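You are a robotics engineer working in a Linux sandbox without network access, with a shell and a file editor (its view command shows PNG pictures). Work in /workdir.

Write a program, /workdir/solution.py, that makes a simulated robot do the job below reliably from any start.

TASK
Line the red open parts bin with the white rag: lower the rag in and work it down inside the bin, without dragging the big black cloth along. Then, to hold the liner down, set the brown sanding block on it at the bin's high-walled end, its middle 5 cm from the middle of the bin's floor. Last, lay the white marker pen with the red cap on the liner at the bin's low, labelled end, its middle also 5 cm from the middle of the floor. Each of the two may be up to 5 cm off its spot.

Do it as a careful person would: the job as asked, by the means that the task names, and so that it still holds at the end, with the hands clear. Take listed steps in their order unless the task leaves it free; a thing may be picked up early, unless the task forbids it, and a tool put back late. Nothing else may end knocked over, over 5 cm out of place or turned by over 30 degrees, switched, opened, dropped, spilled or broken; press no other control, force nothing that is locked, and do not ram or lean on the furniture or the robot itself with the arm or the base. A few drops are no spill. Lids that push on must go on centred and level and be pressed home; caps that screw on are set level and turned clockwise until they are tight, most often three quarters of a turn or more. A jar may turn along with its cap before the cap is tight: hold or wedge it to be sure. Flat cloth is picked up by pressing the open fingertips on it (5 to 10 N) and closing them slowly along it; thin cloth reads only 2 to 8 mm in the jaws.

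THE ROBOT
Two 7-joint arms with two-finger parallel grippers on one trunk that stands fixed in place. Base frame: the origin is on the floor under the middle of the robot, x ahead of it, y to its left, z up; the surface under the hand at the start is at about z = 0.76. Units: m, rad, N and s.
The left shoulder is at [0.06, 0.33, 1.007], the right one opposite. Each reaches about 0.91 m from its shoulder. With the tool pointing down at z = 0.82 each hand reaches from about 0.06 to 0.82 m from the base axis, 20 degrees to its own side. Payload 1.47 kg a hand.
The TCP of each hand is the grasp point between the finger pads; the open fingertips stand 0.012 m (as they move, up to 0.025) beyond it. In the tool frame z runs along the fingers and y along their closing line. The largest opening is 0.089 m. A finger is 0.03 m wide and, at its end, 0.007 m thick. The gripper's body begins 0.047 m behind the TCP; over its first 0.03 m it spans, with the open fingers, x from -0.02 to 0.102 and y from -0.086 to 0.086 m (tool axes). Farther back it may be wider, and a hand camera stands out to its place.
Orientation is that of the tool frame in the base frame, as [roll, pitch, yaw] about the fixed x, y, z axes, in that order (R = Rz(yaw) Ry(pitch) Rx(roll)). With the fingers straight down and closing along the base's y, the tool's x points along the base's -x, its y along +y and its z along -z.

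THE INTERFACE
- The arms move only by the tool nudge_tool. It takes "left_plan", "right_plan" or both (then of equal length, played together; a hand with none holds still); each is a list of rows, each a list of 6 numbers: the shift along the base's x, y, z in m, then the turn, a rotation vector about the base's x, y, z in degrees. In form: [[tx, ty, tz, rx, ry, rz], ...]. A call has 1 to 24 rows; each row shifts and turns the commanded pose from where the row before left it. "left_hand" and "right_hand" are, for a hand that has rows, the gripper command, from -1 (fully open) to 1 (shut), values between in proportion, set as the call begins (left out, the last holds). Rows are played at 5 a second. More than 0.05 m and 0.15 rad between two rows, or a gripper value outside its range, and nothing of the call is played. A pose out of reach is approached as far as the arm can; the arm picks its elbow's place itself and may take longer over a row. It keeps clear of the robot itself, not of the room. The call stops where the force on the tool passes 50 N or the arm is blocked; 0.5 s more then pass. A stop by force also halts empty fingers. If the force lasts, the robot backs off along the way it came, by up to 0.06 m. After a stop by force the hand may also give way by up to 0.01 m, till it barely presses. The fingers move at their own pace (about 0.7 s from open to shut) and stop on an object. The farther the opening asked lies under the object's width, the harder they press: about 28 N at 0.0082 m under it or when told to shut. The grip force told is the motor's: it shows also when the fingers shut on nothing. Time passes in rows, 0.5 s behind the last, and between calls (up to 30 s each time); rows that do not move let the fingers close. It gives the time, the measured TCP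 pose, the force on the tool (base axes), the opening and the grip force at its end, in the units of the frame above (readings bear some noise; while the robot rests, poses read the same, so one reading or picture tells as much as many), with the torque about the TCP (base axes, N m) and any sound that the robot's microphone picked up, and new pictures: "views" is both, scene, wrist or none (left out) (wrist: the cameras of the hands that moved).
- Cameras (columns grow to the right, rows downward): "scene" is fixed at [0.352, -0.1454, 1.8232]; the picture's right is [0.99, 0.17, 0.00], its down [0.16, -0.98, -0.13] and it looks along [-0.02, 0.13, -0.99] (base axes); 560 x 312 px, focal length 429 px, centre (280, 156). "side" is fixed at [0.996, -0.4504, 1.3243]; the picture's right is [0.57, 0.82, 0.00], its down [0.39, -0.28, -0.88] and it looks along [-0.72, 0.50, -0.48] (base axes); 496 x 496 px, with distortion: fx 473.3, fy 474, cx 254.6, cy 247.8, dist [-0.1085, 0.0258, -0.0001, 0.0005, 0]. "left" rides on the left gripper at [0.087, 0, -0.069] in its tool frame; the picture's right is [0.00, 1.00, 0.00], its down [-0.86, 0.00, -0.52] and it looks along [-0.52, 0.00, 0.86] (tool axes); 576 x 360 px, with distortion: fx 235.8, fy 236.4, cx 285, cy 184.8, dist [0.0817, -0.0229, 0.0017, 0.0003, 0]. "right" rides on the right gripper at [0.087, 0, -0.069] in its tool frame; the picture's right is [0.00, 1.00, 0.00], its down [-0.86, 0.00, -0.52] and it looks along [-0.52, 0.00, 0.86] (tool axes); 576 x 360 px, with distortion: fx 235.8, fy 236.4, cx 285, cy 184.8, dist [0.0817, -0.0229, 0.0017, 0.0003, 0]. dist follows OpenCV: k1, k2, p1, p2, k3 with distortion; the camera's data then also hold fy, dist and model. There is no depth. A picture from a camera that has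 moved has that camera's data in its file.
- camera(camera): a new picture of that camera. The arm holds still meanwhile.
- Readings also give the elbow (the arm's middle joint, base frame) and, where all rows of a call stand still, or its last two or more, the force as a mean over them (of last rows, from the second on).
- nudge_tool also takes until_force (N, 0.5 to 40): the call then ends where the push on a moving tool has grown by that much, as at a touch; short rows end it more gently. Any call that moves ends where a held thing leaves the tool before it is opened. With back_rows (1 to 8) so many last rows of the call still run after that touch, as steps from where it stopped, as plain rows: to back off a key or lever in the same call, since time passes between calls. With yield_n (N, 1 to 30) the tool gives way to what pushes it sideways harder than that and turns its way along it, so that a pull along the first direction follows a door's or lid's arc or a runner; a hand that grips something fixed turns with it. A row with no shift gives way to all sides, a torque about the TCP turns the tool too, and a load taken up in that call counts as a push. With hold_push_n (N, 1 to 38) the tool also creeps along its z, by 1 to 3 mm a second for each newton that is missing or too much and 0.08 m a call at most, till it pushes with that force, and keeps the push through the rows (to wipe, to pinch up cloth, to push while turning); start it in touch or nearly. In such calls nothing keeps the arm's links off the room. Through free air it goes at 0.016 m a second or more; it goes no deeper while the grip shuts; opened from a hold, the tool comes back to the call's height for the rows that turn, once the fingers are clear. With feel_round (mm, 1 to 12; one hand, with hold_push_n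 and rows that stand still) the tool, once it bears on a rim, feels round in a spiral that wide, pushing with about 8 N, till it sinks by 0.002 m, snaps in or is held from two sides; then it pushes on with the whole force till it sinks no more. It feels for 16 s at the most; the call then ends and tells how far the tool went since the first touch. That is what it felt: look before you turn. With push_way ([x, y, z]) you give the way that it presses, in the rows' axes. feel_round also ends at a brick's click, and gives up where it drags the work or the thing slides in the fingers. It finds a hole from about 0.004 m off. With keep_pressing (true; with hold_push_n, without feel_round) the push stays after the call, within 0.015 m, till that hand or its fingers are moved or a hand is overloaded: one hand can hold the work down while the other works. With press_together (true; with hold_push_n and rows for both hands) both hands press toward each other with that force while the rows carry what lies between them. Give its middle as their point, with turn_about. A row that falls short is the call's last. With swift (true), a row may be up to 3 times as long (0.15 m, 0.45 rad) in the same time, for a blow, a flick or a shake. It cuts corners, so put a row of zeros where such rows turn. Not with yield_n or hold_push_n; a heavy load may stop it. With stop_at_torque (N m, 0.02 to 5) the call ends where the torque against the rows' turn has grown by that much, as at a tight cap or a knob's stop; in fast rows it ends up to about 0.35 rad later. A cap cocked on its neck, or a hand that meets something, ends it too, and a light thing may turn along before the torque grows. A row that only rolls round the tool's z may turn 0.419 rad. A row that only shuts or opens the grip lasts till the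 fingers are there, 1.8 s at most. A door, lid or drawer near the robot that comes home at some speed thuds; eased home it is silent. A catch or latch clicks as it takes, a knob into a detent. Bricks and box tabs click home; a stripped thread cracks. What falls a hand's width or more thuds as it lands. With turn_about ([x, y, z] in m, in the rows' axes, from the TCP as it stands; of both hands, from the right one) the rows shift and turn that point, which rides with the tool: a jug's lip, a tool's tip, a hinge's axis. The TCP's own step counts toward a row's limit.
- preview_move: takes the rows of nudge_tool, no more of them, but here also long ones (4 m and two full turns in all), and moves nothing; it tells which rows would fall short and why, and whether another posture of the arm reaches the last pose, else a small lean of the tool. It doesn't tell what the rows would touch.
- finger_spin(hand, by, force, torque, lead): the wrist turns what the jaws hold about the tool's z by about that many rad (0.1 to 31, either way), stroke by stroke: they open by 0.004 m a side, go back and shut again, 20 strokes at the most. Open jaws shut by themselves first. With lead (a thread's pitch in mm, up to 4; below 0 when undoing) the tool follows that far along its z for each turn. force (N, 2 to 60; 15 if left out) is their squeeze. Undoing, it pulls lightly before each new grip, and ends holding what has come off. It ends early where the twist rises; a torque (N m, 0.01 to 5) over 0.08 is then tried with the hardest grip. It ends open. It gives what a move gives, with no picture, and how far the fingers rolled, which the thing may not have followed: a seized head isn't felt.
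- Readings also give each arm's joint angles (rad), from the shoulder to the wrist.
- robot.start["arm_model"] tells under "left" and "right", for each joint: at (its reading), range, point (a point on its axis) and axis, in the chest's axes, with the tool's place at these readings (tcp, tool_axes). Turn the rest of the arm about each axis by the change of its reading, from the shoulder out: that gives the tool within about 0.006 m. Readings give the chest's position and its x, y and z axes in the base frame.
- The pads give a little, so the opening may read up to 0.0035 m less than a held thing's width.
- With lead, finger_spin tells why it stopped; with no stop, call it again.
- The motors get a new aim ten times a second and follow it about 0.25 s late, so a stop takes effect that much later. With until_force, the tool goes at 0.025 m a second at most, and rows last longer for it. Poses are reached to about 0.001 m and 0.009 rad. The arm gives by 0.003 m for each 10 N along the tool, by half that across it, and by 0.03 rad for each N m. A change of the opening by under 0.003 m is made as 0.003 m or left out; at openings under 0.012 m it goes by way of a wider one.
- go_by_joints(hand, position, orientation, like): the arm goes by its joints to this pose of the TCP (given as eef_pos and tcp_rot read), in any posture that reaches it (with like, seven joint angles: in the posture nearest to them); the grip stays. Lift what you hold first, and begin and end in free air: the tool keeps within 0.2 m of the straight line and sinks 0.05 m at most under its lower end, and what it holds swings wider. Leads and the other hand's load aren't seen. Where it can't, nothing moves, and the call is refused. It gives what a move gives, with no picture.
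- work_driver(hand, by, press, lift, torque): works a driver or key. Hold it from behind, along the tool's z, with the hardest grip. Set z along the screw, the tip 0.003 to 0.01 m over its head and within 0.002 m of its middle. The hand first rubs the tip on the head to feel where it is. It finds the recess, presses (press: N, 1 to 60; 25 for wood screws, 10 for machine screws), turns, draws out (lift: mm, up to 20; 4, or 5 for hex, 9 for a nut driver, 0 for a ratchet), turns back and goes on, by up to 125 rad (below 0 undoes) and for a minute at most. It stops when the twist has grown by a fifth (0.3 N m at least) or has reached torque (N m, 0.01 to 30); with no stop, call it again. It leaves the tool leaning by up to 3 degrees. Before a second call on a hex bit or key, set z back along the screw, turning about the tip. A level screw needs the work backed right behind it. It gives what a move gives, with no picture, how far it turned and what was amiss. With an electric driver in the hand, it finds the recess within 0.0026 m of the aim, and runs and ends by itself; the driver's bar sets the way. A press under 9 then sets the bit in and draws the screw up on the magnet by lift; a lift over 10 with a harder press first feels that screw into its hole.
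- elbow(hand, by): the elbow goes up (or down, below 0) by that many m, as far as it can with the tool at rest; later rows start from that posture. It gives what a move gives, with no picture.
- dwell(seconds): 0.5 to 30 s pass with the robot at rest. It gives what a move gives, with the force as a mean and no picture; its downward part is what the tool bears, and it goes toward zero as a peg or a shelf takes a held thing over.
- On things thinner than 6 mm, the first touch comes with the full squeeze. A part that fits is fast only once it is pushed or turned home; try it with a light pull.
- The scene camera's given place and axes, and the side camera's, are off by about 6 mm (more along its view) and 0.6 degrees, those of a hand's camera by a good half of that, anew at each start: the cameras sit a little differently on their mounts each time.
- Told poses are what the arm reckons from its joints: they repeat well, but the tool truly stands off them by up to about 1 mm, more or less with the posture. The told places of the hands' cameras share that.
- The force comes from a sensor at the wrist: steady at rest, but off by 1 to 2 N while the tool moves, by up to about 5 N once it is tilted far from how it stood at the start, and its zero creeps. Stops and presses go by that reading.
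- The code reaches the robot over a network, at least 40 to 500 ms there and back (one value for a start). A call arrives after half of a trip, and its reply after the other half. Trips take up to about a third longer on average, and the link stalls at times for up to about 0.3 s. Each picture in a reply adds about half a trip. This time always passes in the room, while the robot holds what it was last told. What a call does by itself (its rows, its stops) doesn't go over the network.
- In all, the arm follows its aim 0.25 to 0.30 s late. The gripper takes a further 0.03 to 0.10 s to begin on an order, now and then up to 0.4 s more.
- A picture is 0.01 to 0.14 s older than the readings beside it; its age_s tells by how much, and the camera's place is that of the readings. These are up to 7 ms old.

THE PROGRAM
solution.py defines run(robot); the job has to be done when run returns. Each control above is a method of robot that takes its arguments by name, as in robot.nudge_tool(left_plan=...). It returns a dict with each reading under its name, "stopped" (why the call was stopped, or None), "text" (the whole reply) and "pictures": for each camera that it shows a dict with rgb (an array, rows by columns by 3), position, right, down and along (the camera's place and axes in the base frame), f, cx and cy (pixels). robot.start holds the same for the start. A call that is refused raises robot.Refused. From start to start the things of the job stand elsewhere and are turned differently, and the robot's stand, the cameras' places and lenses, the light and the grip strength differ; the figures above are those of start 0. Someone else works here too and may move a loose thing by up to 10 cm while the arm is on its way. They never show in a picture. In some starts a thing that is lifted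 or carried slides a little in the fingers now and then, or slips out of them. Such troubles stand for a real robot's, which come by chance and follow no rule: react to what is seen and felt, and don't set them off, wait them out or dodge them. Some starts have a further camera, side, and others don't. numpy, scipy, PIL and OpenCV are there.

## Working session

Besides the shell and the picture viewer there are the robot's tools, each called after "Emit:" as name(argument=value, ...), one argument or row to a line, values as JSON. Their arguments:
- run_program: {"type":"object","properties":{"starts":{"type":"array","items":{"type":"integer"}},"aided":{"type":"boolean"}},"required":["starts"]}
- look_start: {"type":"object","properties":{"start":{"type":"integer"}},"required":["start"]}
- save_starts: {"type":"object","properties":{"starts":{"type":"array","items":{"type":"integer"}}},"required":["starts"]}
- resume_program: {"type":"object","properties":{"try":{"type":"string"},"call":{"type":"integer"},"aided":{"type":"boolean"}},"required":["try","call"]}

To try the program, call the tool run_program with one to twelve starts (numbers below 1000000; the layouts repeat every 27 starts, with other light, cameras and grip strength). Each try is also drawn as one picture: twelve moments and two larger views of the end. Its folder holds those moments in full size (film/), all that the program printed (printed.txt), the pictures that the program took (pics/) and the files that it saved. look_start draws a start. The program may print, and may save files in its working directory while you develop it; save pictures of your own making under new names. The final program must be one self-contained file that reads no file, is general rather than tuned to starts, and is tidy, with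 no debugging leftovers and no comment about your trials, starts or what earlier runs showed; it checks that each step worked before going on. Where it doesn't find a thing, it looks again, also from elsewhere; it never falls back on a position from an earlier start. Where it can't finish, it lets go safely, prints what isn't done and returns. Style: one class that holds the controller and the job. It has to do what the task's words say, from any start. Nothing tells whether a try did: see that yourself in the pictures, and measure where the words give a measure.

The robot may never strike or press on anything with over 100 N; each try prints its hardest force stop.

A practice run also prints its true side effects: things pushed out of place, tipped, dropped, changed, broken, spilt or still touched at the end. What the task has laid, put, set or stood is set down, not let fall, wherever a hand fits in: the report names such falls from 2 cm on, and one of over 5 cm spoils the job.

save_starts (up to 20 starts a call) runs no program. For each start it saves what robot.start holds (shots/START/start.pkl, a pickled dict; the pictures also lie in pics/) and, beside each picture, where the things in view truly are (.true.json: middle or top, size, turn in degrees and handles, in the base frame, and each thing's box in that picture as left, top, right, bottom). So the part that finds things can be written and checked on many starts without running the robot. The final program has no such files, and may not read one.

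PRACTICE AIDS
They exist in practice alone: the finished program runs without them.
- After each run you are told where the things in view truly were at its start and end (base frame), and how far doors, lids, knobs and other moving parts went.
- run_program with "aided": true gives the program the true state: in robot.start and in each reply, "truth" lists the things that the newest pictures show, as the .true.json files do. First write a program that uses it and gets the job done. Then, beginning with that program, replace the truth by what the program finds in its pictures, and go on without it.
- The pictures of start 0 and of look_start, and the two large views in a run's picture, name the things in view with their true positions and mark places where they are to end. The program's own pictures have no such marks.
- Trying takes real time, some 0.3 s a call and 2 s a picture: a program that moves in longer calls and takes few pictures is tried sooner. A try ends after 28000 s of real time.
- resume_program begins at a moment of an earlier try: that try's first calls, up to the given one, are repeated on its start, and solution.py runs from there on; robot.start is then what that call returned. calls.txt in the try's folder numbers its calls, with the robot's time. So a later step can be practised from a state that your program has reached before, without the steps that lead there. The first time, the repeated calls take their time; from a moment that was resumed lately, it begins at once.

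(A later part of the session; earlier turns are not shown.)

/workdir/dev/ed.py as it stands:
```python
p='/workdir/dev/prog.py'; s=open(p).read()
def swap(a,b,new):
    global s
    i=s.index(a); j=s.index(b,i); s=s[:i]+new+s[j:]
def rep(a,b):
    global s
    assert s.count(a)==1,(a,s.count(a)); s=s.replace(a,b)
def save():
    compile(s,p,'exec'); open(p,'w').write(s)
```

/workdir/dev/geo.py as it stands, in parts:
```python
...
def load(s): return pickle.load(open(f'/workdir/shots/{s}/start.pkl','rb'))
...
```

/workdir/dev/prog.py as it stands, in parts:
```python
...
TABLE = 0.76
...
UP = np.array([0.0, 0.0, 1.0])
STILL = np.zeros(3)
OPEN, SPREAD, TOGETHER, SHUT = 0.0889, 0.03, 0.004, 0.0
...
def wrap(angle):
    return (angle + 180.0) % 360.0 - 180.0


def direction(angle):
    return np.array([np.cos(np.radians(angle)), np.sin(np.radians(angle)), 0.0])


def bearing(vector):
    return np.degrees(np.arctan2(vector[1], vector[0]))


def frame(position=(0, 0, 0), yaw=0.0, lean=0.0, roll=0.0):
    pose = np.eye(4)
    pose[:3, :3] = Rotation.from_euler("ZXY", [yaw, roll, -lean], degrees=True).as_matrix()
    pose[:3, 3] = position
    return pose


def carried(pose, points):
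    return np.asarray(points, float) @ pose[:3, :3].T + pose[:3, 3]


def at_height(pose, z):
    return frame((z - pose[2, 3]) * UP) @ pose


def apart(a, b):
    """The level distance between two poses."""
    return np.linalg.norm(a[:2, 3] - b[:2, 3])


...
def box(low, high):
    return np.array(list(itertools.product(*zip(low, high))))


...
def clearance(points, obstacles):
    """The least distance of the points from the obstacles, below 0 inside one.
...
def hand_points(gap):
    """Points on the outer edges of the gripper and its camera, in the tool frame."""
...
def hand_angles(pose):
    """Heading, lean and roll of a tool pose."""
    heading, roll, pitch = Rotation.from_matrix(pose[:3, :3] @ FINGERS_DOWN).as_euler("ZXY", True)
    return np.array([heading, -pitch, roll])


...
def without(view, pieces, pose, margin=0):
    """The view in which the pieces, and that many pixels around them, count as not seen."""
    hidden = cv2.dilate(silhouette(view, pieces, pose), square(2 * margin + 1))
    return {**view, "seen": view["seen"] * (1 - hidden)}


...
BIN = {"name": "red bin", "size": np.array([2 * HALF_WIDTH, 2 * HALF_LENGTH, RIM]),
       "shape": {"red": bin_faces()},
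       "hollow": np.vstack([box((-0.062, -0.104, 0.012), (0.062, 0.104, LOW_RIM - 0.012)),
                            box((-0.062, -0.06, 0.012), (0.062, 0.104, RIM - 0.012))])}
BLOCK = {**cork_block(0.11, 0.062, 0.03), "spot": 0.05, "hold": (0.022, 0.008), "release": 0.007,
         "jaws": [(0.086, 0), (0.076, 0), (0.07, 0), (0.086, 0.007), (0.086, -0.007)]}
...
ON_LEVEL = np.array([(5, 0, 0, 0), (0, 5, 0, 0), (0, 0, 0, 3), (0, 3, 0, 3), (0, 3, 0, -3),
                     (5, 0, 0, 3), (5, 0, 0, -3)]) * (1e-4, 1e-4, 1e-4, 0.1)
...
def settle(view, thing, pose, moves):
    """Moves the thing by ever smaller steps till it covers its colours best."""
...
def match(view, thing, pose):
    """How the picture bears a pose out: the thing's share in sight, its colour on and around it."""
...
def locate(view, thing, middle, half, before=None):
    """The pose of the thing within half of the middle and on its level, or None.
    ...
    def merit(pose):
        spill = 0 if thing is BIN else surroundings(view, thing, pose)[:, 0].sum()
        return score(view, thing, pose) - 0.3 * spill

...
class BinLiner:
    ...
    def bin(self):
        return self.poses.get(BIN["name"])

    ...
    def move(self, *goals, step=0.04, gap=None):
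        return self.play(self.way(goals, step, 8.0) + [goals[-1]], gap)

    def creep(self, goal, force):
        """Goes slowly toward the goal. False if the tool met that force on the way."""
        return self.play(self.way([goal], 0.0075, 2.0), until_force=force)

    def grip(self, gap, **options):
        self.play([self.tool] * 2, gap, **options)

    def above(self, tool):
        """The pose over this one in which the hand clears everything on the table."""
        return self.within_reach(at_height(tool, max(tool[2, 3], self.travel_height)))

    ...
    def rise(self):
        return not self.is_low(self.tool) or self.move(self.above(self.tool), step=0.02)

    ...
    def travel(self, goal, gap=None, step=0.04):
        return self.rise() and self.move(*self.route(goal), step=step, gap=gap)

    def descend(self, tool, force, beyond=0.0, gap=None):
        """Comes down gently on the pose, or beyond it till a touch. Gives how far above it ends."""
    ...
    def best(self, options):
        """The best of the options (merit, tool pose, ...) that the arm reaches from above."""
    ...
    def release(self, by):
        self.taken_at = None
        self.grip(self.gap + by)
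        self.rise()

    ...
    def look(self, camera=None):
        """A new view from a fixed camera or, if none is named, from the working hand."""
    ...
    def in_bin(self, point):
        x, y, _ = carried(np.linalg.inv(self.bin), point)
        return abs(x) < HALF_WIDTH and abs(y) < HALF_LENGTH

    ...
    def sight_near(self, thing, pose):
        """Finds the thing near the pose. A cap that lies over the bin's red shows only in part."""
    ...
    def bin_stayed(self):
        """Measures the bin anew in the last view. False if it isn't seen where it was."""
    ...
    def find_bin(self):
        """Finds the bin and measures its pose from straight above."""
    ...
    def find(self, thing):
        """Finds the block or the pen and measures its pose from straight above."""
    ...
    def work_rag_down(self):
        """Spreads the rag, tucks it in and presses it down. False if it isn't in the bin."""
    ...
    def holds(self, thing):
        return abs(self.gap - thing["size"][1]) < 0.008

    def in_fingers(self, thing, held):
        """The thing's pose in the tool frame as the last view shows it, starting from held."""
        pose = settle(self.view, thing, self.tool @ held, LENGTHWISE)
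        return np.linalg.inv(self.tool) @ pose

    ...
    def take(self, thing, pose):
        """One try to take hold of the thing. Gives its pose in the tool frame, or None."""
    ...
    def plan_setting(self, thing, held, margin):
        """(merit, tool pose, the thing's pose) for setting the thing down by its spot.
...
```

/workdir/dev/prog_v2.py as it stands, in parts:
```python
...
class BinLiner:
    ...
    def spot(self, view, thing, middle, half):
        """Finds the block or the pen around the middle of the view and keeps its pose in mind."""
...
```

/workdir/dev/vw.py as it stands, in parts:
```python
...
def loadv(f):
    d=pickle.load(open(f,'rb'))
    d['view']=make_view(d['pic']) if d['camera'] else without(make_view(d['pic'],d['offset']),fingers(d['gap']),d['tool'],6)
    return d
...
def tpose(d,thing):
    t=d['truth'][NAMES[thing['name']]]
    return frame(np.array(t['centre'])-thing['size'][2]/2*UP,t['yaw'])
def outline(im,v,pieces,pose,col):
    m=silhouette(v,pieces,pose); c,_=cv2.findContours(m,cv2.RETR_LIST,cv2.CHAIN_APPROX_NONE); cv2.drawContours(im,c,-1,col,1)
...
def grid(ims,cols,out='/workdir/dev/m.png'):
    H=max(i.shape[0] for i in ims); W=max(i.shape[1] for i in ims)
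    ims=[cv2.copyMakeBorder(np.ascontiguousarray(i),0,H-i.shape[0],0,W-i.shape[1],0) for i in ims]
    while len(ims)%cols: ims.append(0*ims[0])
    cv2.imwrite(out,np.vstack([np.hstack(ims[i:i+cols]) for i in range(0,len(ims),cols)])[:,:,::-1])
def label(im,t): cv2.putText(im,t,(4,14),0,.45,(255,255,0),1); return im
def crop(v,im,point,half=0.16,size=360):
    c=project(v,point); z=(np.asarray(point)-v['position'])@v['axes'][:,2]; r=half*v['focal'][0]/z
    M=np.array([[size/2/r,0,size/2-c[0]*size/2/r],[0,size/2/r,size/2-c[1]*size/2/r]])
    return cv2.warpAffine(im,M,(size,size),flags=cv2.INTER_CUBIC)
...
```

```bash
cd /workdir; cat > dev/t_binheld.py <<'E'
import sys,re; sys.path.insert(0,'/workdir/dev')
from vw import *
rng=np.random.default_rng(0); ims=[]
for run in sorted(glob.glob('runs/035_*')):
    n=0
    for f in sorted(glob.glob(run+'/view*.pkl')):
        d=pickle.load(open(f,'rb'))
        if d['camera'] or not .055<d['gap']<.066 or d['tool'][2,3]<.95: continue
        n+=1
        if n>3: break
        d=loadv(f); T=tpose(d,BIN); T[2,3]=TABLE
        v=without(d['view'],BLOCK['shape']['cork'],tpose(d,BLOCK),6)
        out=[]
        for k in range(3):
            b=frame(.014*direction(120*k+rng.uniform(0,120)))@T@frame(yaw=rng.uniform(-2,2))
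            P=settle(v,BIN,b,ON_LEVEL); out.append('%4.1f/%4.1f'%(1000*apart(P,T),wrap(bearing(P[:3,0])-bearing(T[:3,0]))))
        print(f[9:],round(d['tool'][2,3],2),*out,np.round(match(v,BIN,P),2), 'prior %.1f'%(1000*apart(d['bin'],T)))
        if n==1:
            im=v['rgb'].clip(0,255).astype(np.uint8).copy(); im[v['seen']<.5]//=2; outline(im,v,BIN['shape']['red'],P,(0,255,0)); ims.append(label(cv2.resize(im,None,fx=.7,fy=.7),f[9:]))
grid(ims,3)
E
python dev/t_binheld.py | head -50
```

```text
start1/view057.pkl 0.98  1.3/ 0.9  1.4/ 0.8  1.7/ 1.1 [0.41 0.84 0.02] prior 0.9
start1/view059.pkl 1.02  0.9/ 0.9  1.0/ 0.8  0.3/ 0.4 [0.36 0.8  0.01] prior 0.9
start1/view061.pkl 1.06  1.9/ 1.1 20.9/-1.3  1.4/ 1.1 [0.34 0.8  0.01] prior 0.9
start105/view065.pkl 0.98  0.8/ 0.3  0.8/ 0.3  1.0/ 0.3 [0.45 0.83 0.08] prior 2.0
start105/view067.pkl 1.02  1.5/ 0.1  1.2/ 0.1  0.9/-0.3 [0.42 0.84 0.07] prior 2.0
start105/view069.pkl 1.06  1.8/-0.4  1.8/-0.3  1.2/ 0.4 [0.4  0.82 0.07] prior 2.0
start11/view100.pkl 0.98  0.8/-0.5  0.6/-0.6  1.0/-0.4 [0.25 0.95 0.02] prior 14.6
start11/view102.pkl 1.02  0.4/-0.6  2.1/-0.5  0.7/-0.4 [0.25 0.93 0.01] prior 14.6
start11/view104.pkl 1.06  0.8/-0.2  0.4/-0.4  0.1/-0.6 [0.21 0.95 0.02] prior 14.6
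start13/view065.pkl 0.98  2.6/ 0.1  2.8/-0.0  2.5/ 0.0 [0.48 0.87 0.04] prior 3.1
start22/view086.pkl 0.98  0.9/ 0.3  0.8/ 0.3  1.2/ 0.4 [0.42 0.9  0.07] prior 1.9
start22/view088.pkl 1.02  1.5/ 0.6  1.3/ 0.8  1.7/ 0.8 [0.44 0.89 0.05] prior 1.9
start22/view090.pkl 1.06  2.1/ 0.9  2.1/ 0.9  0.8/ 0.8 [0.4  0.89 0.07] prior 1.9
start23/view065.pkl 0.98  1.0/ 0.4  1.7/ 0.6  1.3/ 0.2 [0.42 0.93 0.04] prior 5.7
start23/view067.pkl 1.02  2.0/ 0.3  1.2/ 0.8  1.6/ 0.9 [0.4  0.92 0.04] prior 5.7
start23/view069.pkl 1.06  1.8/ 1.0  2.3/ 0.9  1.7/ 0.6 [0.37 0.92 0.04] prior 5.7
start25/view058.pkl 0.98  0.7/ 0.1  0.6/ 0.1  0.3/ 0.1 [0.38 0.91 0.01] prior 0.6
start25/view060.pkl 1.02  0.3/ 0.2  0.7/ 0.2  1.3/ 0.5 [0.35 0.88 0.01] prior 0.6
start25/view062.pkl 1.06 20.0/-4.2  1.2/-0.1 25.1/-4.3 [0.22 0.63 0.1 ] prior 0.6
start26/view065.pkl 0.98  1.0/ 0.1  2.0/ 0.7 18.0/-0.8 [0.24 0.69 0.22] prior 1.3
start4/view058.pkl 0.98  2.0/ 1.2  1.8/ 1.1  1.9/ 1.1 [0.41 0.91 0.05] prior 3.5
start4/view060.pkl 1.02  1.0/ 1.0  1.0/ 1.0  0.7/ 0.8 [0.37 0.89 0.03] prior 3.5
start4/view062.pkl 1.06  1.6/ 0.8  1.5/ 1.5  1.2/ 1.1 [0.32 0.89 0.03] prior 3.5
start5/view061.pkl 0.98  1.6/-0.2  1.4/-0.2  1.7/-0.2 [0.42 0.89 0.04] prior 1.5
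start5/view063.pkl 1.02  1.6/-0.2  2.0/ 0.4  1.1/-0.2 [0.41 0.89 0.04] prior 1.5
start5/view065.pkl 1.06  1.4/ 0.4  2.6/ 0.6  2.1/ 0.5 [0.35 0.87 0.04] prior 1.5
start7/view065.pkl 0.98  0.1/ 0.6  0.9/ 0.3  0.5/ 0.6 [0.47 0.83 0.03] prior 7.7
start9/view059.pkl 0.98  1.9/ 0.1  2.4/ 0.4  1.9/ 0.3 [0.57 0.92 0.07] prior 2.0
```

View /workdir/dev/m.png

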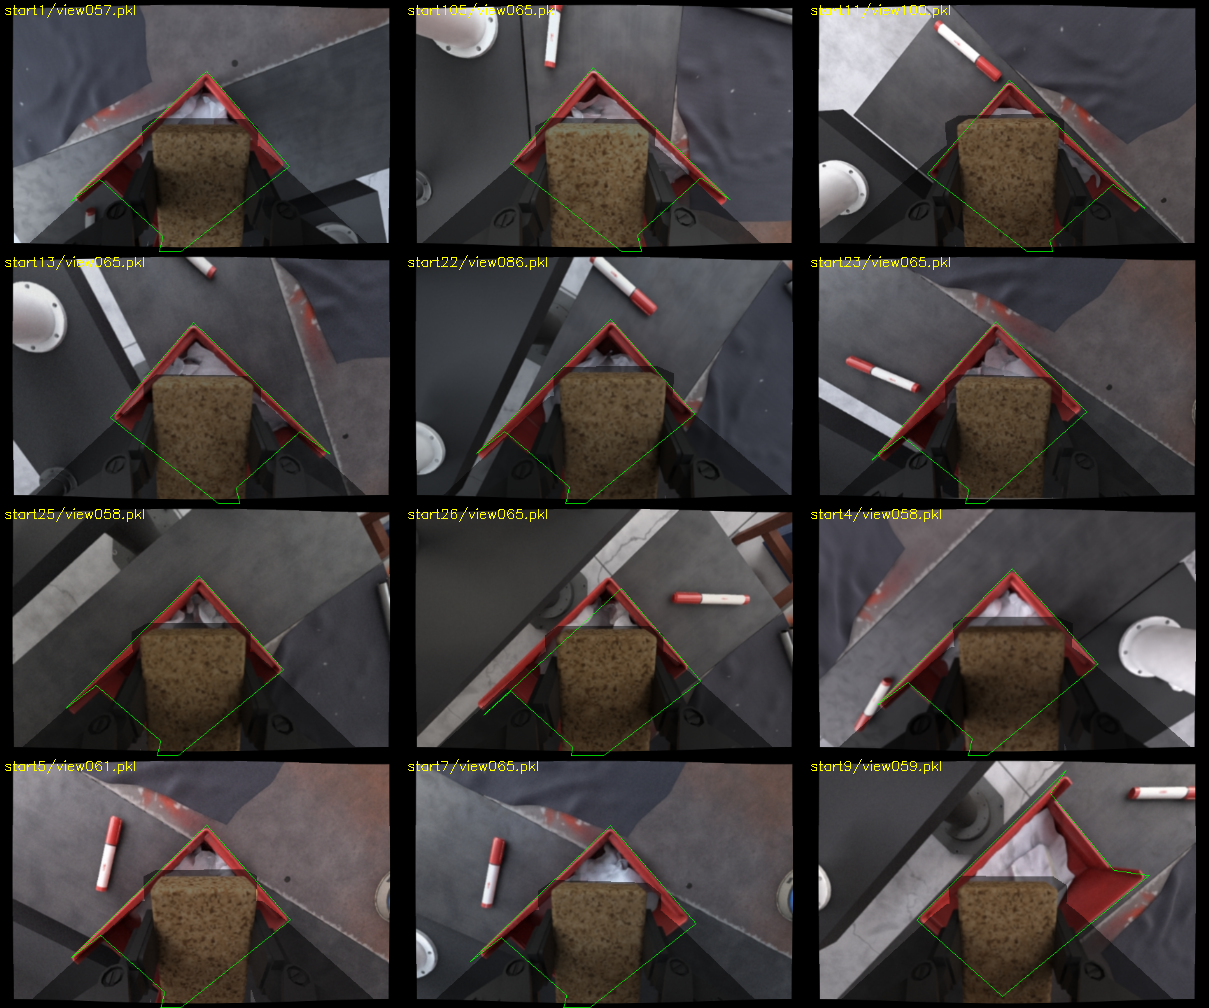

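```bash
cd /workdir; python - <<'E'
import sys; sys.path.insert(0,'dev')
import ed
ed.rep('''    if before is not None:
        stayed = settle(view, thing, before, ON_LEVEL)
        pose = stayed if merit(stayed) > 0.93 * merit(pose) else pose
    sight, on, around = match(view, thing, pose)
    seen = sight > (0.6 if before is None else 0.45) and on > (0.7 if thing is BIN else 0.6)
''','''    if before is not None:
        starts = [frame(shift) @ before for shift in (STILL, *box((-0.01,) * 3, (0.01,) * 3)[::2])]
        stayed = max((settle(view, thing, at_height(start, TABLE), ON_LEVEL) for start in starts),
                     key=merit)
        pose = stayed if merit(stayed) > 0.93 * merit(pose) else pose
    sight, on, around = match(view, thing, pose)
    seen = sight > (0.6 if before is None else 0.18) and on > (0.72 if thing is BIN else 0.6)
''')
ed.rep('''        starts = [frame(shift) @ before for shift in (STILL, *box((-0.01,) * 3, (0.01,) * 3)[::2])]
        stayed = max((settle(view, thing, at_height(start, TABLE), ON_LEVEL) for start in starts),
                     key=merit)
''','''        starts = [before] + [before @ frame(0.012 * direction(angle)) for angle in (0, 90, 180, 270)]
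        stayed = max((settle(view, thing, start, ON_LEVEL) for start in starts), key=merit)
''')
ed.rep('''                self.bin_stayed()
                pose = self.sight_near(thing, guess)
''','''                if self.in_bin(guess[:3, 3]):
                    self.bin_stayed()
                pose = self.sight_near(thing, guess)
''')
ed.save()
E
cat > dev/t_binheld.py <<'E'
import sys,re,time; sys.path.insert(0,'/workdir/dev')
from vw import *
rng=np.random.default_rng(0); ims=[]
for run in sorted(glob.glob('runs/035_*')+glob.glob('runs/025_*')):
    n=0
    for f in sorted(glob.glob(run+'/view*.pkl')):
        d=pickle.load(open(f,'rb'))
        if d['camera'] or not .055<d['gap']<.066 or d['tool'][2,3]<.95: continue
        n+=1
        if n>1: break
        d=loadv(f); T=tpose(d,BIN); T[2,3]=TABLE
        v=without(d['view'],BLOCK['shape']['cork'],tpose(d,BLOCK),6)
        out=[]; t=time.process_time()
        for r in (.003,.014,.014,.02,.06,.09):
            b=frame(r*direction(rng.uniform(0,360)))@T@frame(yaw=rng.uniform(-2,2))
            P=locate(v,BIN,b[:3,3],.25,b); out.append('   None  ' if P is None else '%4.1f/%4.1f'%(1000*apart(P,T),wrap(bearing(P[:3,0])-bearing(T[:3,0]))))
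        print(f[5:].ljust(28),*out,'cpu %.1f'%((time.process_time()-t)/6))
E
python dev/t_binheld.py | head -50
```

```text
025_start101/view070.pkl      1.1/-0.3  1.2/-0.4  1.3/-0.1  1.2/-0.3  1.2/-0.4  0.8/-0.5 cpu 1.2
025_start103/view083.pkl      0.6/ 0.8  0.5/ 0.8  1.0/ 0.8  0.8/ 0.9  0.8/ 0.9  0.8/ 0.7 cpu 1.2
025_start104/view066.pkl      1.5/ 0.7  1.6/ 0.7  1.5/ 0.6  1.7/ 0.8  1.6/ 0.6  1.5/ 0.7 cpu 1.2
025_start105/view064.pkl      1.6/ 0.1  1.6/ 0.0  1.3/ 0.5  1.4/ 0.6  1.4/ 0.4  1.3/ 0.5 cpu 1.2
025_start16/view060.pkl       0.9/-0.2  0.7/-0.1  0.6/-0.3  0.6/-0.2  0.7/-0.3  0.7/-0.3 cpu 1.1
025_start18/view059.pkl       0.9/-0.6  0.7/-0.6  0.5/-0.5  0.8/-0.3  0.6/-0.4  0.8/-0.4 cpu 1.1
025_start2/view070.pkl        0.5/ 0.3  0.8/ 0.3  0.8/ 0.2  0.7/ 0.1  0.7/ 0.2  0.7/ 0.3 cpu 1.1
025_start26/view105.pkl       1.3/-0.3  1.4/-0.4  1.2/-0.3  1.6/-0.2  1.1/-0.3  1.6/-0.3 cpu 1.3
025_start8/view073.pkl        0.6/ 0.1  0.4/-0.2  0.5/-0.2  0.4/-0.1  0.8/ 0.2  0.4/-0.1 cpu 1.2
035_start1/view057.pkl        1.6/ 1.2  1.6/ 1.1  1.6/ 1.1  1.6/ 1.3  1.7/ 1.0  1.8/ 1.0 cpu 0.8
035_start105/view065.pkl      0.6/ 0.3  1.1/ 0.5  0.9/ 0.5  1.4/ 0.1  1.1/ 0.1  1.2/ 0.2 cpu 1.1
035_start11/view100.pkl       1.0/-0.4  0.8/-0.3  0.7/-0.4  0.9/-0.5  0.6/-0.5  0.8/-0.4 cpu 0.7
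035_start13/view065.pkl       2.6/ 0.1  2.9/ 0.1  3.0/ 0.1  2.5/ 0.1  2.6/ 0.0  2.8/ 0.2 cpu 0.8
035_start22/view086.pkl       1.1/ 0.3  0.9/ 0.3  1.2/ 0.3  0.8/ 0.4  1.3/ 0.5  0.9/ 0.5 cpu 0.7
035_start23/view065.pkl       1.1/ 0.3  1.4/ 0.5  1.3/ 0.2  1.1/ 0.3  1.3/ 0.5  1.1/ 0.4 cpu 1.1
035_start25/view058.pkl       0.7/ 0.2  0.7/ 0.1  0.4/ 0.2  0.7/ 0.1  0.8/ 0.0  0.7/ 0.1 cpu 1.1
035_start26/view065.pkl       1.7/ 0.2  1.1/ 0.3  1.3/-0.1  1.0/ 0.1  1.4/-0.0  1.2/-0.0 cpu 1.1
035_start4/view058.pkl        1.5/ 0.7  1.9/ 1.0  1.7/ 0.7  1.5/ 1.1  1.8/ 0.9  1.6/ 1.2 cpu 1.1
035_start5/view061.pkl        1.4/-0.1  1.3/-0.1  1.4/-0.3  1.3/-0.2  1.3/-0.4  1.2/-0.3 cpu 0.9
035_start7/view065.pkl        0.2/ 0.5  0.8/ 0.4  0.4/ 0.6  0.3/ 0.6  0.3/ 0.6  0.5/ 0.6 cpu 0.8
035_start9/view059.pkl        2.4/ 0.4  2.3/ 0.5  2.4/ 0.4  1.8/ 0.2  1.8/ 0.1  1.6/ 0.2 cpu 0.8
```

```bash
cd /workdir; cat > /tmp/ov.py <<'E'
import sys; sys.path.insert(0,'/workdir/dev')
from vw import *
ims=[]
for f in ['035_start7/view044','035_start4/view072','035_start13/view073','035_start105/view077','035_start9/view071','035_start7/view011']:
    d=loadv(f'runs/{f}.pkl'); v=d['view']; T=tpose(d,BIN); T[2,3]=TABLE
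    P=locate(v,BIN,T[:3,3],.25,T)
    im=v['rgb'].clip(0,255).astype(np.uint8).copy(); outline(im,v,BIN['shape']['red'],P,(0,255,0)); outline(im,v,BIN['shape']['red'],T,(0,200,255))
    print(f,np.round(carried(np.linalg.inv(T),P[:3,3])*1000,1),np.round(hand_angles(d['tool'])),d['truth']['red parts bin']['yaw'],np.round(d['offset']*1000,1),np.round((P-T)[:3,3]*1000,1))
    ims.append(label(crop(v,im,T[:3,3]+.05*UP,.17,400),f))
grid(ims,3)
E
python /tmp/ov.py; grep -h calib runs/035_*/log.txt | head -30
```

```text
035_start7/view044 [-2.4 -7.6  0. ] [163.  20.  -0.] -110.0 [ 3.6 -4.7 -0. ] [-6.3  4.9  0. ]
035_start4/view072 [-6.4 -5.6  0. ] [-154.   20.    0.] -177.0 [0. 0. 0.] [6.1 5.9 0. ]
035_start13/view073 [-3.  -5.4  0. ] [-139.   20.   -0.] 23.0 [0. 0. 0.] [-0.6 -6.1  0. ]
035_start105/view077 [-1.  -5.7  0. ] [-130.   20.    0.] 48.0 [0. 0. 0.] [ 3.6 -4.6  0. ]
035_start9/view071 [-5.  -3.7  0. ] [-136.   20.   -0.] 179.0 [0. 0. 0.] [5.1 3.6 0. ]
035_start7/view011 [-1.9 -5.9  0. ] [-39.  20.  -0.] -111.0 [-1.5  5.8 -0. ] [-4.8  3.9  0. ]
  calib right [ 0.0008 -0.0003  0.0003]
  calib left [-0.0015 -0.0032 -0.0005]
  calib right [-0.0006 -0.0046 -0.0002]
  calib left [ 0.001  -0.0041  0.0004]
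  calib right [0.0015 0.0015 0.0005]
  calib right [-0.0012  0.0004 -0.0004]
  calib left [ 0.0036 -0.003   0.0013]
  calib right [0.0016 0.0057 0.0006]
  calib left [-0.0015 -0.001  -0.0005]
  calib right [-0.0029 -0.0018 -0.001 ]
  calib left [ 0.0003 -0.0022  0.0001]
  calib right [-0.0014 -0.0047 -0.0005]
  calib left [0.0012 0.     0.0004]
  calib right [-0.0004  0.0014 -0.0001]
  calib left [0.0016 0.0015 0.0006]
  calib right [0.0018 0.0038 0.0007]
  calib left [-0.0066  0.     -0.0024]
  calib right [0.0012 0.0016 0.0004]
  calib left [-0.0021  0.0012 -0.0008]
  calib right [-0.0045 -0.0035 -0.0017]
  calib left [-0.      0.0021 -0.    ]
  calib right [-0.0009  0.0008 -0.0003]
  calib left [-0.0051 -0.0016 -0.0019]
```

View /workdir/dev/m.png

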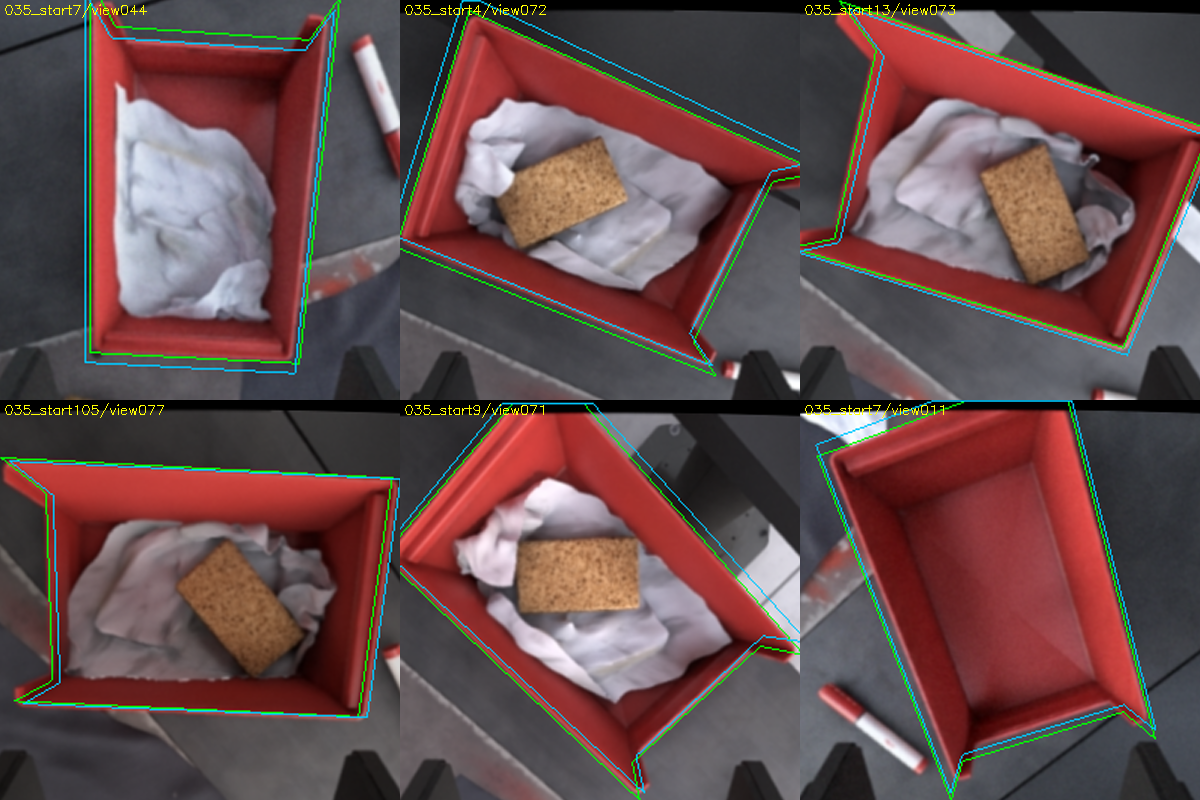

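```bash
cd /workdir; python - <<'E'
import sys; sys.path.insert(0,'dev')
import ed
ed.swap('''    def tip_over(''','''    def plan_setting(''','''    def let_go(self, thing, held):
        self.poses[thing["name"]] = at_height(self.tool @ held, TABLE)
        self.release(thing["release"])

    def tip_over(self, pose, held):
        """Tilts the standing block past its tipping point, so that it comes to lie flat."""
        obstacles = self.obstacles(pose[:3, 3], BLOCK)
        tools = [pose @ frame(0.018 * UP, roll=roll) @ np.linalg.inv(held) for roll in (50, -50)]
        options = [(clearance(carried(tool, hand_points(OPEN)), obstacles), tool) for tool in tools]
        plan = self.best([option for option in options if option[0] > 0])
        if plan is None:
            away = 0.05 * direction(bearing(pose[:3, 3] - self.bin[:3, 3]))
            self.creep(frame(away + 0.002 * UP) @ self.tool, 5.0)
        elif self.move(frame(0.018 * UP) @ self.tool, plan[1], step=0.01):
            self.creep(frame(-0.02 * UP) @ plan[1], 3.5)
            self.grip(OPEN)
            self.move(self.tool @ frame(-0.05 * UP), step=0.02)
        self.release(BLOCK["release"])

''')
ed.rep('''    def plan_setting(self, thing, held, margin):
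        """(merit, tool pose, the thing's pose) for setting the thing down by its spot.
''','''    def plan_setting(self, thing, held, inward):
        """The tool pose for setting the thing down by its spot, or that much nearer the middle.
''')
ed.rep('''                (-0.005, 0.0, 0.005, 0.01, 0.015, 0.02, 0.03)):
            y = thing["spot"] - back * np.sign(thing["spot"])
''','''                (-0.005, 0.0, 0.005, 0.01, 0.015, 0.02, 0.03)):
            y = thing["spot"] - max(back, inward) * np.sign(thing["spot"])
''')
ed.rep('''                (-0.005, 0.0, 0.005, 0.01, 0.015, 0.02, 0.03)):
            y = thing["spot"] - max(back, inward) * np.sign(thing["spot"])
''','''                np.arange(inward, 0.031, 0.005)):
            y = thing["spot"] - back * np.sign(thing["spot"])
''')
ed.rep("options.append((min(room, margin) - effort, tool, pose))","options.append((min(room, 0.01) - effort, tool))")
ed.rep('''            raise RuntimeError(f"there is no room in the bin for the {thing['name']}")
        return plan
''','''            raise RuntimeError(f"there is no room in the bin for the {thing['name']}")
        return plan[1]
''')
ed.swap('''    def set_down(''','''    # -- the job''','''    def aim(self, thing, held, inward):
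        """Brings the thing over its spot and measures the bin past it. Gives held as now seen."""
        for looks in range(3):
            over = self.above(self.plan_setting(thing, held, inward))
            self.travel(self.above(frame(0.04 * looks * UP) @ over), step=0.03)
            if not self.holds(thing):
                break
            self.look()
            held = self.in_fingers(thing, held)
            self.view = without(self.view, sum(thing["shape"].values(), []), self.tool @ held, 6)
            if self.bin_stayed():
                break
        return held

    def set_down(self, thing, held):
        """Sets the held thing down by its spot. False if it fell, or was stopped and taken back."""
        for inward, leeway in ((-0.005, 0.02), (0.015, 0.028), (0.025, 0.036)):
            held, height = self.aim(thing, held, inward), np.inf
            if self.holds(thing):
                height = self.descend(self.plan_setting(thing, held, inward), 3.5, 0.015)
            if height < leeway or not self.holds(thing):
                self.let_go(thing, held)
                return height < leeway
        self.misfits += 1
        if self.misfits > 2:
            raise RuntimeError(f"the {thing['name']} doesn't go down into the bin")
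        self.descend(self.taken_at, 3.5, 0.01)
        self.let_go(thing, held)
        self.find_bin()
        return False

    def set_aside(self, thing, held, place):
        """Sets the held thing down on the table at the place. False if the hand can't get there."""
        obstacles = self.obstacles(place[:3, 3], thing)
        gripper = hand_points(self.gap + thing["release"])
        tools = [place @ frame(yaw=turn) @ np.linalg.inv(held) for turn in (0, 180)]
        options = [(clearance(carried(tool, gripper), obstacles), tool) for tool in tools]
        plan = self.best([option for option in options if option[0] > 0])
        if plan is None:
            return False
        self.descend(plan[1], 3.5, 0.015)
        self.let_go(thing, held)
        return True

    def put_in(self, thing):
        """Brings the thing to its spot. If it falls into the bin, it is taken out to begin anew."""
        name, is_set, place = thing["name"], False, None
        for tries in range(20):
            pose = self.find(thing)
            off = apart(pose, self.bin @ frame((0, thing["spot"], 0)))
            if off < 0.042 and is_set:
                print(f"The {name} is set down {100 * off:.1f} cm from its spot.")
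                return
            if off < 0.042 and tries >= 16:
                print(f"The {name} fell onto its spot and could not be set down anew.")
                return
            stance, inside = self.stance, self.in_bin(pose[:3, 3])
            place, is_set = place if inside else pose, False
            held = self.take(stance, pose)
            if held is None:
                continue
            if stance is not thing and not inside:
                self.tip_over(pose, held)
            elif not (self.rise() and self.holds(stance)):
                self.let_go(stance, held)
            elif not (inside and place is not None and self.set_aside(stance, held, place)):
                is_set = self.set_down(stance, held)
            elif thing is BLOCK:
                self.work_rag_down()
        raise RuntimeError(f"the {name} won't come onto its spot")

''')
ed.rep('''        self.hazards = []
''','''        self.hazards = []
        self.misfits = 0
''')
ed.save()
E
cat > dev/finals.py <<'E'
"""last wrist view of each aided run, cropped round the bin: GLOB"""
import sys; sys.path.insert(0,'/workdir/dev')
from vw import *
ims=[]
for run in sorted(glob.glob('runs/'+sys.argv[1])):
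    d=loadv(sorted(glob.glob(run+'/view*.pkl'))[-1]); v=d['view']
    ims.append(label(crop(v,v['rgb'].clip(0,255).astype(np.uint8),tpose(d,BIN)[:3,3]+.04*UP,.15,330),run[5:]))
grid(ims,4)
E
python dev/finals.py '035_*'; for r in runs/035_*; do echo $r $(grep "liner" $r/log.txt | awk '{print $3}' | tr '\n' ' '); done
```

```text
runs/035_start1 0.95 0.95
runs/035_start105 0.87 0.96 0.96
runs/035_start11 0.91 0.94 0.94
runs/035_start13 0.94 0.97 0.96
runs/035_start22 0.96 0.92 0.96 0.94 0.97 0.95
runs/035_start23 0.94 0.87 0.88
runs/035_start25 0.95 0.95
runs/035_start26 0.93 0.98 0.97
runs/035_start4 0.97 0.96
runs/035_start5 0.96 0.96
runs/035_start7 0.93 0.76 0.78
runs/035_start9 0.96 0.96
```

View /workdir/dev/m.png

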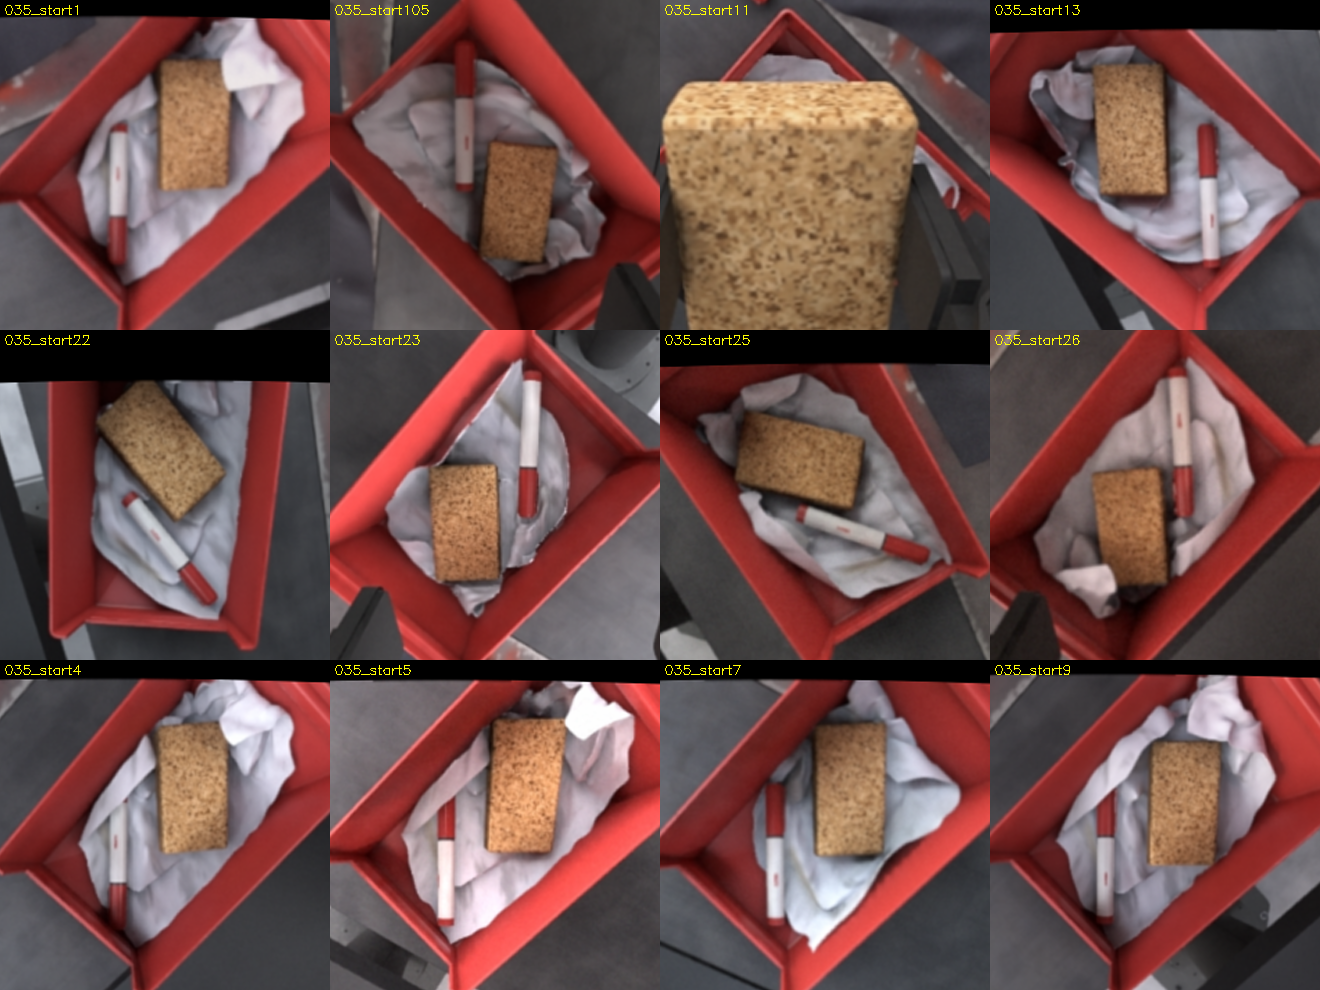

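```bash
cd /workdir; for r in 7 23 22; do echo == $r; grep "liner\|press\|truth red\|hold_" runs/035_start$r/log.txt | cut -c1-260 | head -24; done; cat > /tmp/lv.py <<'E'
import sys,re; sys.path.insert(0,'/workdir/dev')
from vw import *
ims=[]
for run in sys.argv[1:]:
    for l in open(f'runs/{run}/log.txt'):
        m=re.match(r'  #(\d+) liner (\S+)',l)
        if m:
            d=loadv(f'runs/{run}/view{int(m[1]):03d}.pkl'); v=d['view']
            ims.append(label(crop(v,v['rgb'].clip(0,255).astype(np.uint8),tpose(d,BIN)[:3,3]+.04*UP,.17,300),run[4:]+' '+m[1]+' '+m[2]))
grid(ims,4)
E
python /tmp/lv.py 035_start7 035_start23 035_start22
```

```text
== 7
  press [ 0.652 -0.038  0.764] [-0.003 -0.05   0.   ] 
#18 t=39.6/238 r n=11 hold_=4.00 [0.65, -0.086, 0.786] F [0.1, 0.9, 3.2] gap 0.0036 J7 -0.0 
#24 t=56.5/382 r n=2 hold_=5.00 right=-0.01 [0.573, -0.027, 0.786] F [-0.2, -0.3, 3.4] gap 0.0449 J7 -0.9 
#25 t=62.3/569 r n=2 hold_=5.00 right=1.00 [0.574, -0.026, 0.787] F [0.0, -0.1, 4.6] gap 0.0069 J7 -0.9 
  #38 liner 0.93 [-0.008 -0.   ] 3 [ 0.051 -0.114  0.066] [[0.01, 0.025, 0.032], [-0.041, 0.114, 0.07], [0.045, 0.114, 0.041], [0.064, -0.109, 0.129], [-0.065, -0.051, 0.025]] 0.889
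  press [0.315 0.018 0.767] [ 0.063 -0.002  0.   ] 
#41 t=109.7/1476 r n=13 hold_=3.00 [0.377, 0.016, 0.79] F [-0.9, 0.5, 3.7] gap 0.0033 J7 -1.9 
  #44 liner 0.76 [-0.006 -0.04 ] 0  [[0.003, 0.062, 0.036], [-0.05, 0.057, 0.077], [0.03, 0.105, 0.078], [0.073, -0.075, 0.075], [-0.066, 0.016, 0.036]] 0.844
  press [0.3   0.04  0.767] [0 0 0] 
  press [0.394 0.006 0.767] [0 0 0] 
  #52 liner 0.78 [-0.006 -0.038] 0  [[0.004, 0.06, 0.035], [-0.048, 0.057, 0.08], [0.031, 0.106, 0.079], [0.073, -0.079, 0.073], [-0.067, 0.014, 0.035]] 0.846
== 23
  press [ 0.75  -0.09   0.764] [-0.002 -0.044  0.   ] 
#18 t=37.6/205 r n=10 hold_=4.00 [0.747, -0.134, 0.788] F [-0.2, 0.6, 4.7] gap 0.0029 J7 -0.0 
#24 t=54.9/340 r n=2 hold_=5.00 right=-0.01 [0.668, -0.074, 0.785] F [-0.2, 0.2, 4.2] gap 0.0451 J7 -1.1 
#25 t=56.9/435 r n=2 hold_=5.00 right=1.00 [0.67, -0.074, 0.788] F [0.6, 0.3, 5.8] gap 0.0048 J7 -1.1 
  truth red parts bin [0.41, -0.006, 0.823] -100.0 -> [0.419, -0.005, 0.823] -100.0 0
  #38 liner 0.94 [-0.006  0.002] 10 [ 0.048 -0.103  0.101] [[0.011, 0.02, 0.032], [-0.029, 0.113, 0.064], [0.047, 0.112, 0.022], [0.074, -0.094, 0.147], [-0.059, -0.067, 0.025]] 0.907
  press [ 0.383 -0.012  0.767] [0.062 0.01  0.   ] 
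#41 t=103.1/1348 r n=13 hold_=3.00 [0.447, -0.001, 0.79] F [-1.1, 0.2, 3.3] gap 0.0043 J7 -1.9 
  #44 liner 0.87 [-0.006 -0.025] 2 [ 0.072 -0.113  0.125] [[0.001, 0.042, 0.024], [-0.054, 0.063, 0.032], [0.027, 0.1, 0.044], [0.069, -0.083, 0.1], [-0.067, -0.023, 0.026]] 0.86
  press [0.366 0.003 0.767] [0 0 0] 
  press [ 0.464 -0.013  0.767] [0 0 0] 
  #53 liner 0.88 [-0.006 -0.022] 2 [-0.072 -0.113  0.125] [[0.003, 0.039, 0.023], [-0.053, 0.062, 0.033], [0.028, 0.098, 0.045], [0.072, -0.085, 0.1], [-0.065, -0.028, 0.026]] 0.86
== 22
  press [ 0.696 -0.14   0.764] [-0.003 -0.05   0.   ] 
#18 t=40.5/224 r n=11 hold_=4.00 [0.694, -0.189, 0.786] F [0.7, 1.3, 4.1] gap 0.0044 J7 -0.1 
#24 t=59.5/368 r n=2 hold_=5.00 right=-0.01 [0.615, -0.129, 0.785] F [0.8, 0.5, 3.2] gap 0.0452 J7 1.9 
#25 t=65.4/538 r n=2 hold_=5.00 right=1.00 [0.615, -0.129, 0.787] F [0.9, 0.4, 5.0] gap 0.0065 J7 1.9 
  #38 liner 0.96 [-0.004 -0.008] 0  [[0.007, 0.038, 0.032], [0.013, 0.078, 0.103], [0.066, 0.108, 0.052], [0.055, -0.099, 0.055], [-0.069, 0.026, 0.006]] 0.863
  press [ 0.325 -0.091  0.767] [0 0 0] 
  press [0.354 0.005 0.767] [0 0 0] 
  #46 liner 0.92 [-0.007 -0.015] 0  [[0.008, 0.051, 0.034], [0.009, 0.067, 0.097], [0.065, 0.114, 0.065], [0.055, -0.11, 0.039], [-0.068, 0.05, 0.01]] 0.858
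  press [ 0.346 -0.04   0.767] [-0.011 -0.012  0.   ] 
#49 t=137.5/1527 r n=5 hold_=3.00 [0.338, -0.044, 0.793] F [0.9, 0.5, 2.5] gap 0.0048 J7 -1.3 
  #52 liner 0.96 [-0.004 -0.008] 0  [[0.005, 0.041, 0.032], [0.012, 0.069, 0.098], [0.067, 0.106, 0.056], [0.047, -0.111, 0.049], [-0.068, 0.039, 0.011]] 0.858
  press [ 0.324 -0.09   0.767] [0 0 0] 
  press [0.354 0.006 0.767] [0 0 0] 
  #60 liner 0.94 [-0.006 -0.011] 0  [[0.006, 0.046, 0.032], [0.012, 0.067, 0.096], [0.067, 0.111, 0.057], [0.055, -0.111, 0.041], [-0.068, 0.042, 0.01]] 0.856
  press [ 0.34  -0.037  0.767] [-0.009 -0.009  0.   ] 
#63 t=180.8/1778 r n=5 hold_=3.00 [0.333, -0.039, 0.793] F [0.7, 0.8, 2.7] gap 0.0044 J7 -1.3 
  #66 liner 0.97 [-0.003 -0.006] 0  [[0.005, 0.039, 0.03], [0.016, 0.07, 0.096], [0.068, 0.106, 0.05], [0.05, -0.11, 0.049], [-0.068, 0.036, 0.011]] 0.856
  press [ 0.324 -0.091  0.767] [0 0 0] 
  press [0.353 0.005 0.767] [0 0 0] 
  #74 liner 0.95 [-0.005 -0.009] 0  [[0.006, 0.042, 0.031], [0.015, 0.067, 0.09], [0.068, 0.11, 0.05], [0.054, -0.111, 0.046], [-0.068, 0.036, 0.011]] 0.85
```

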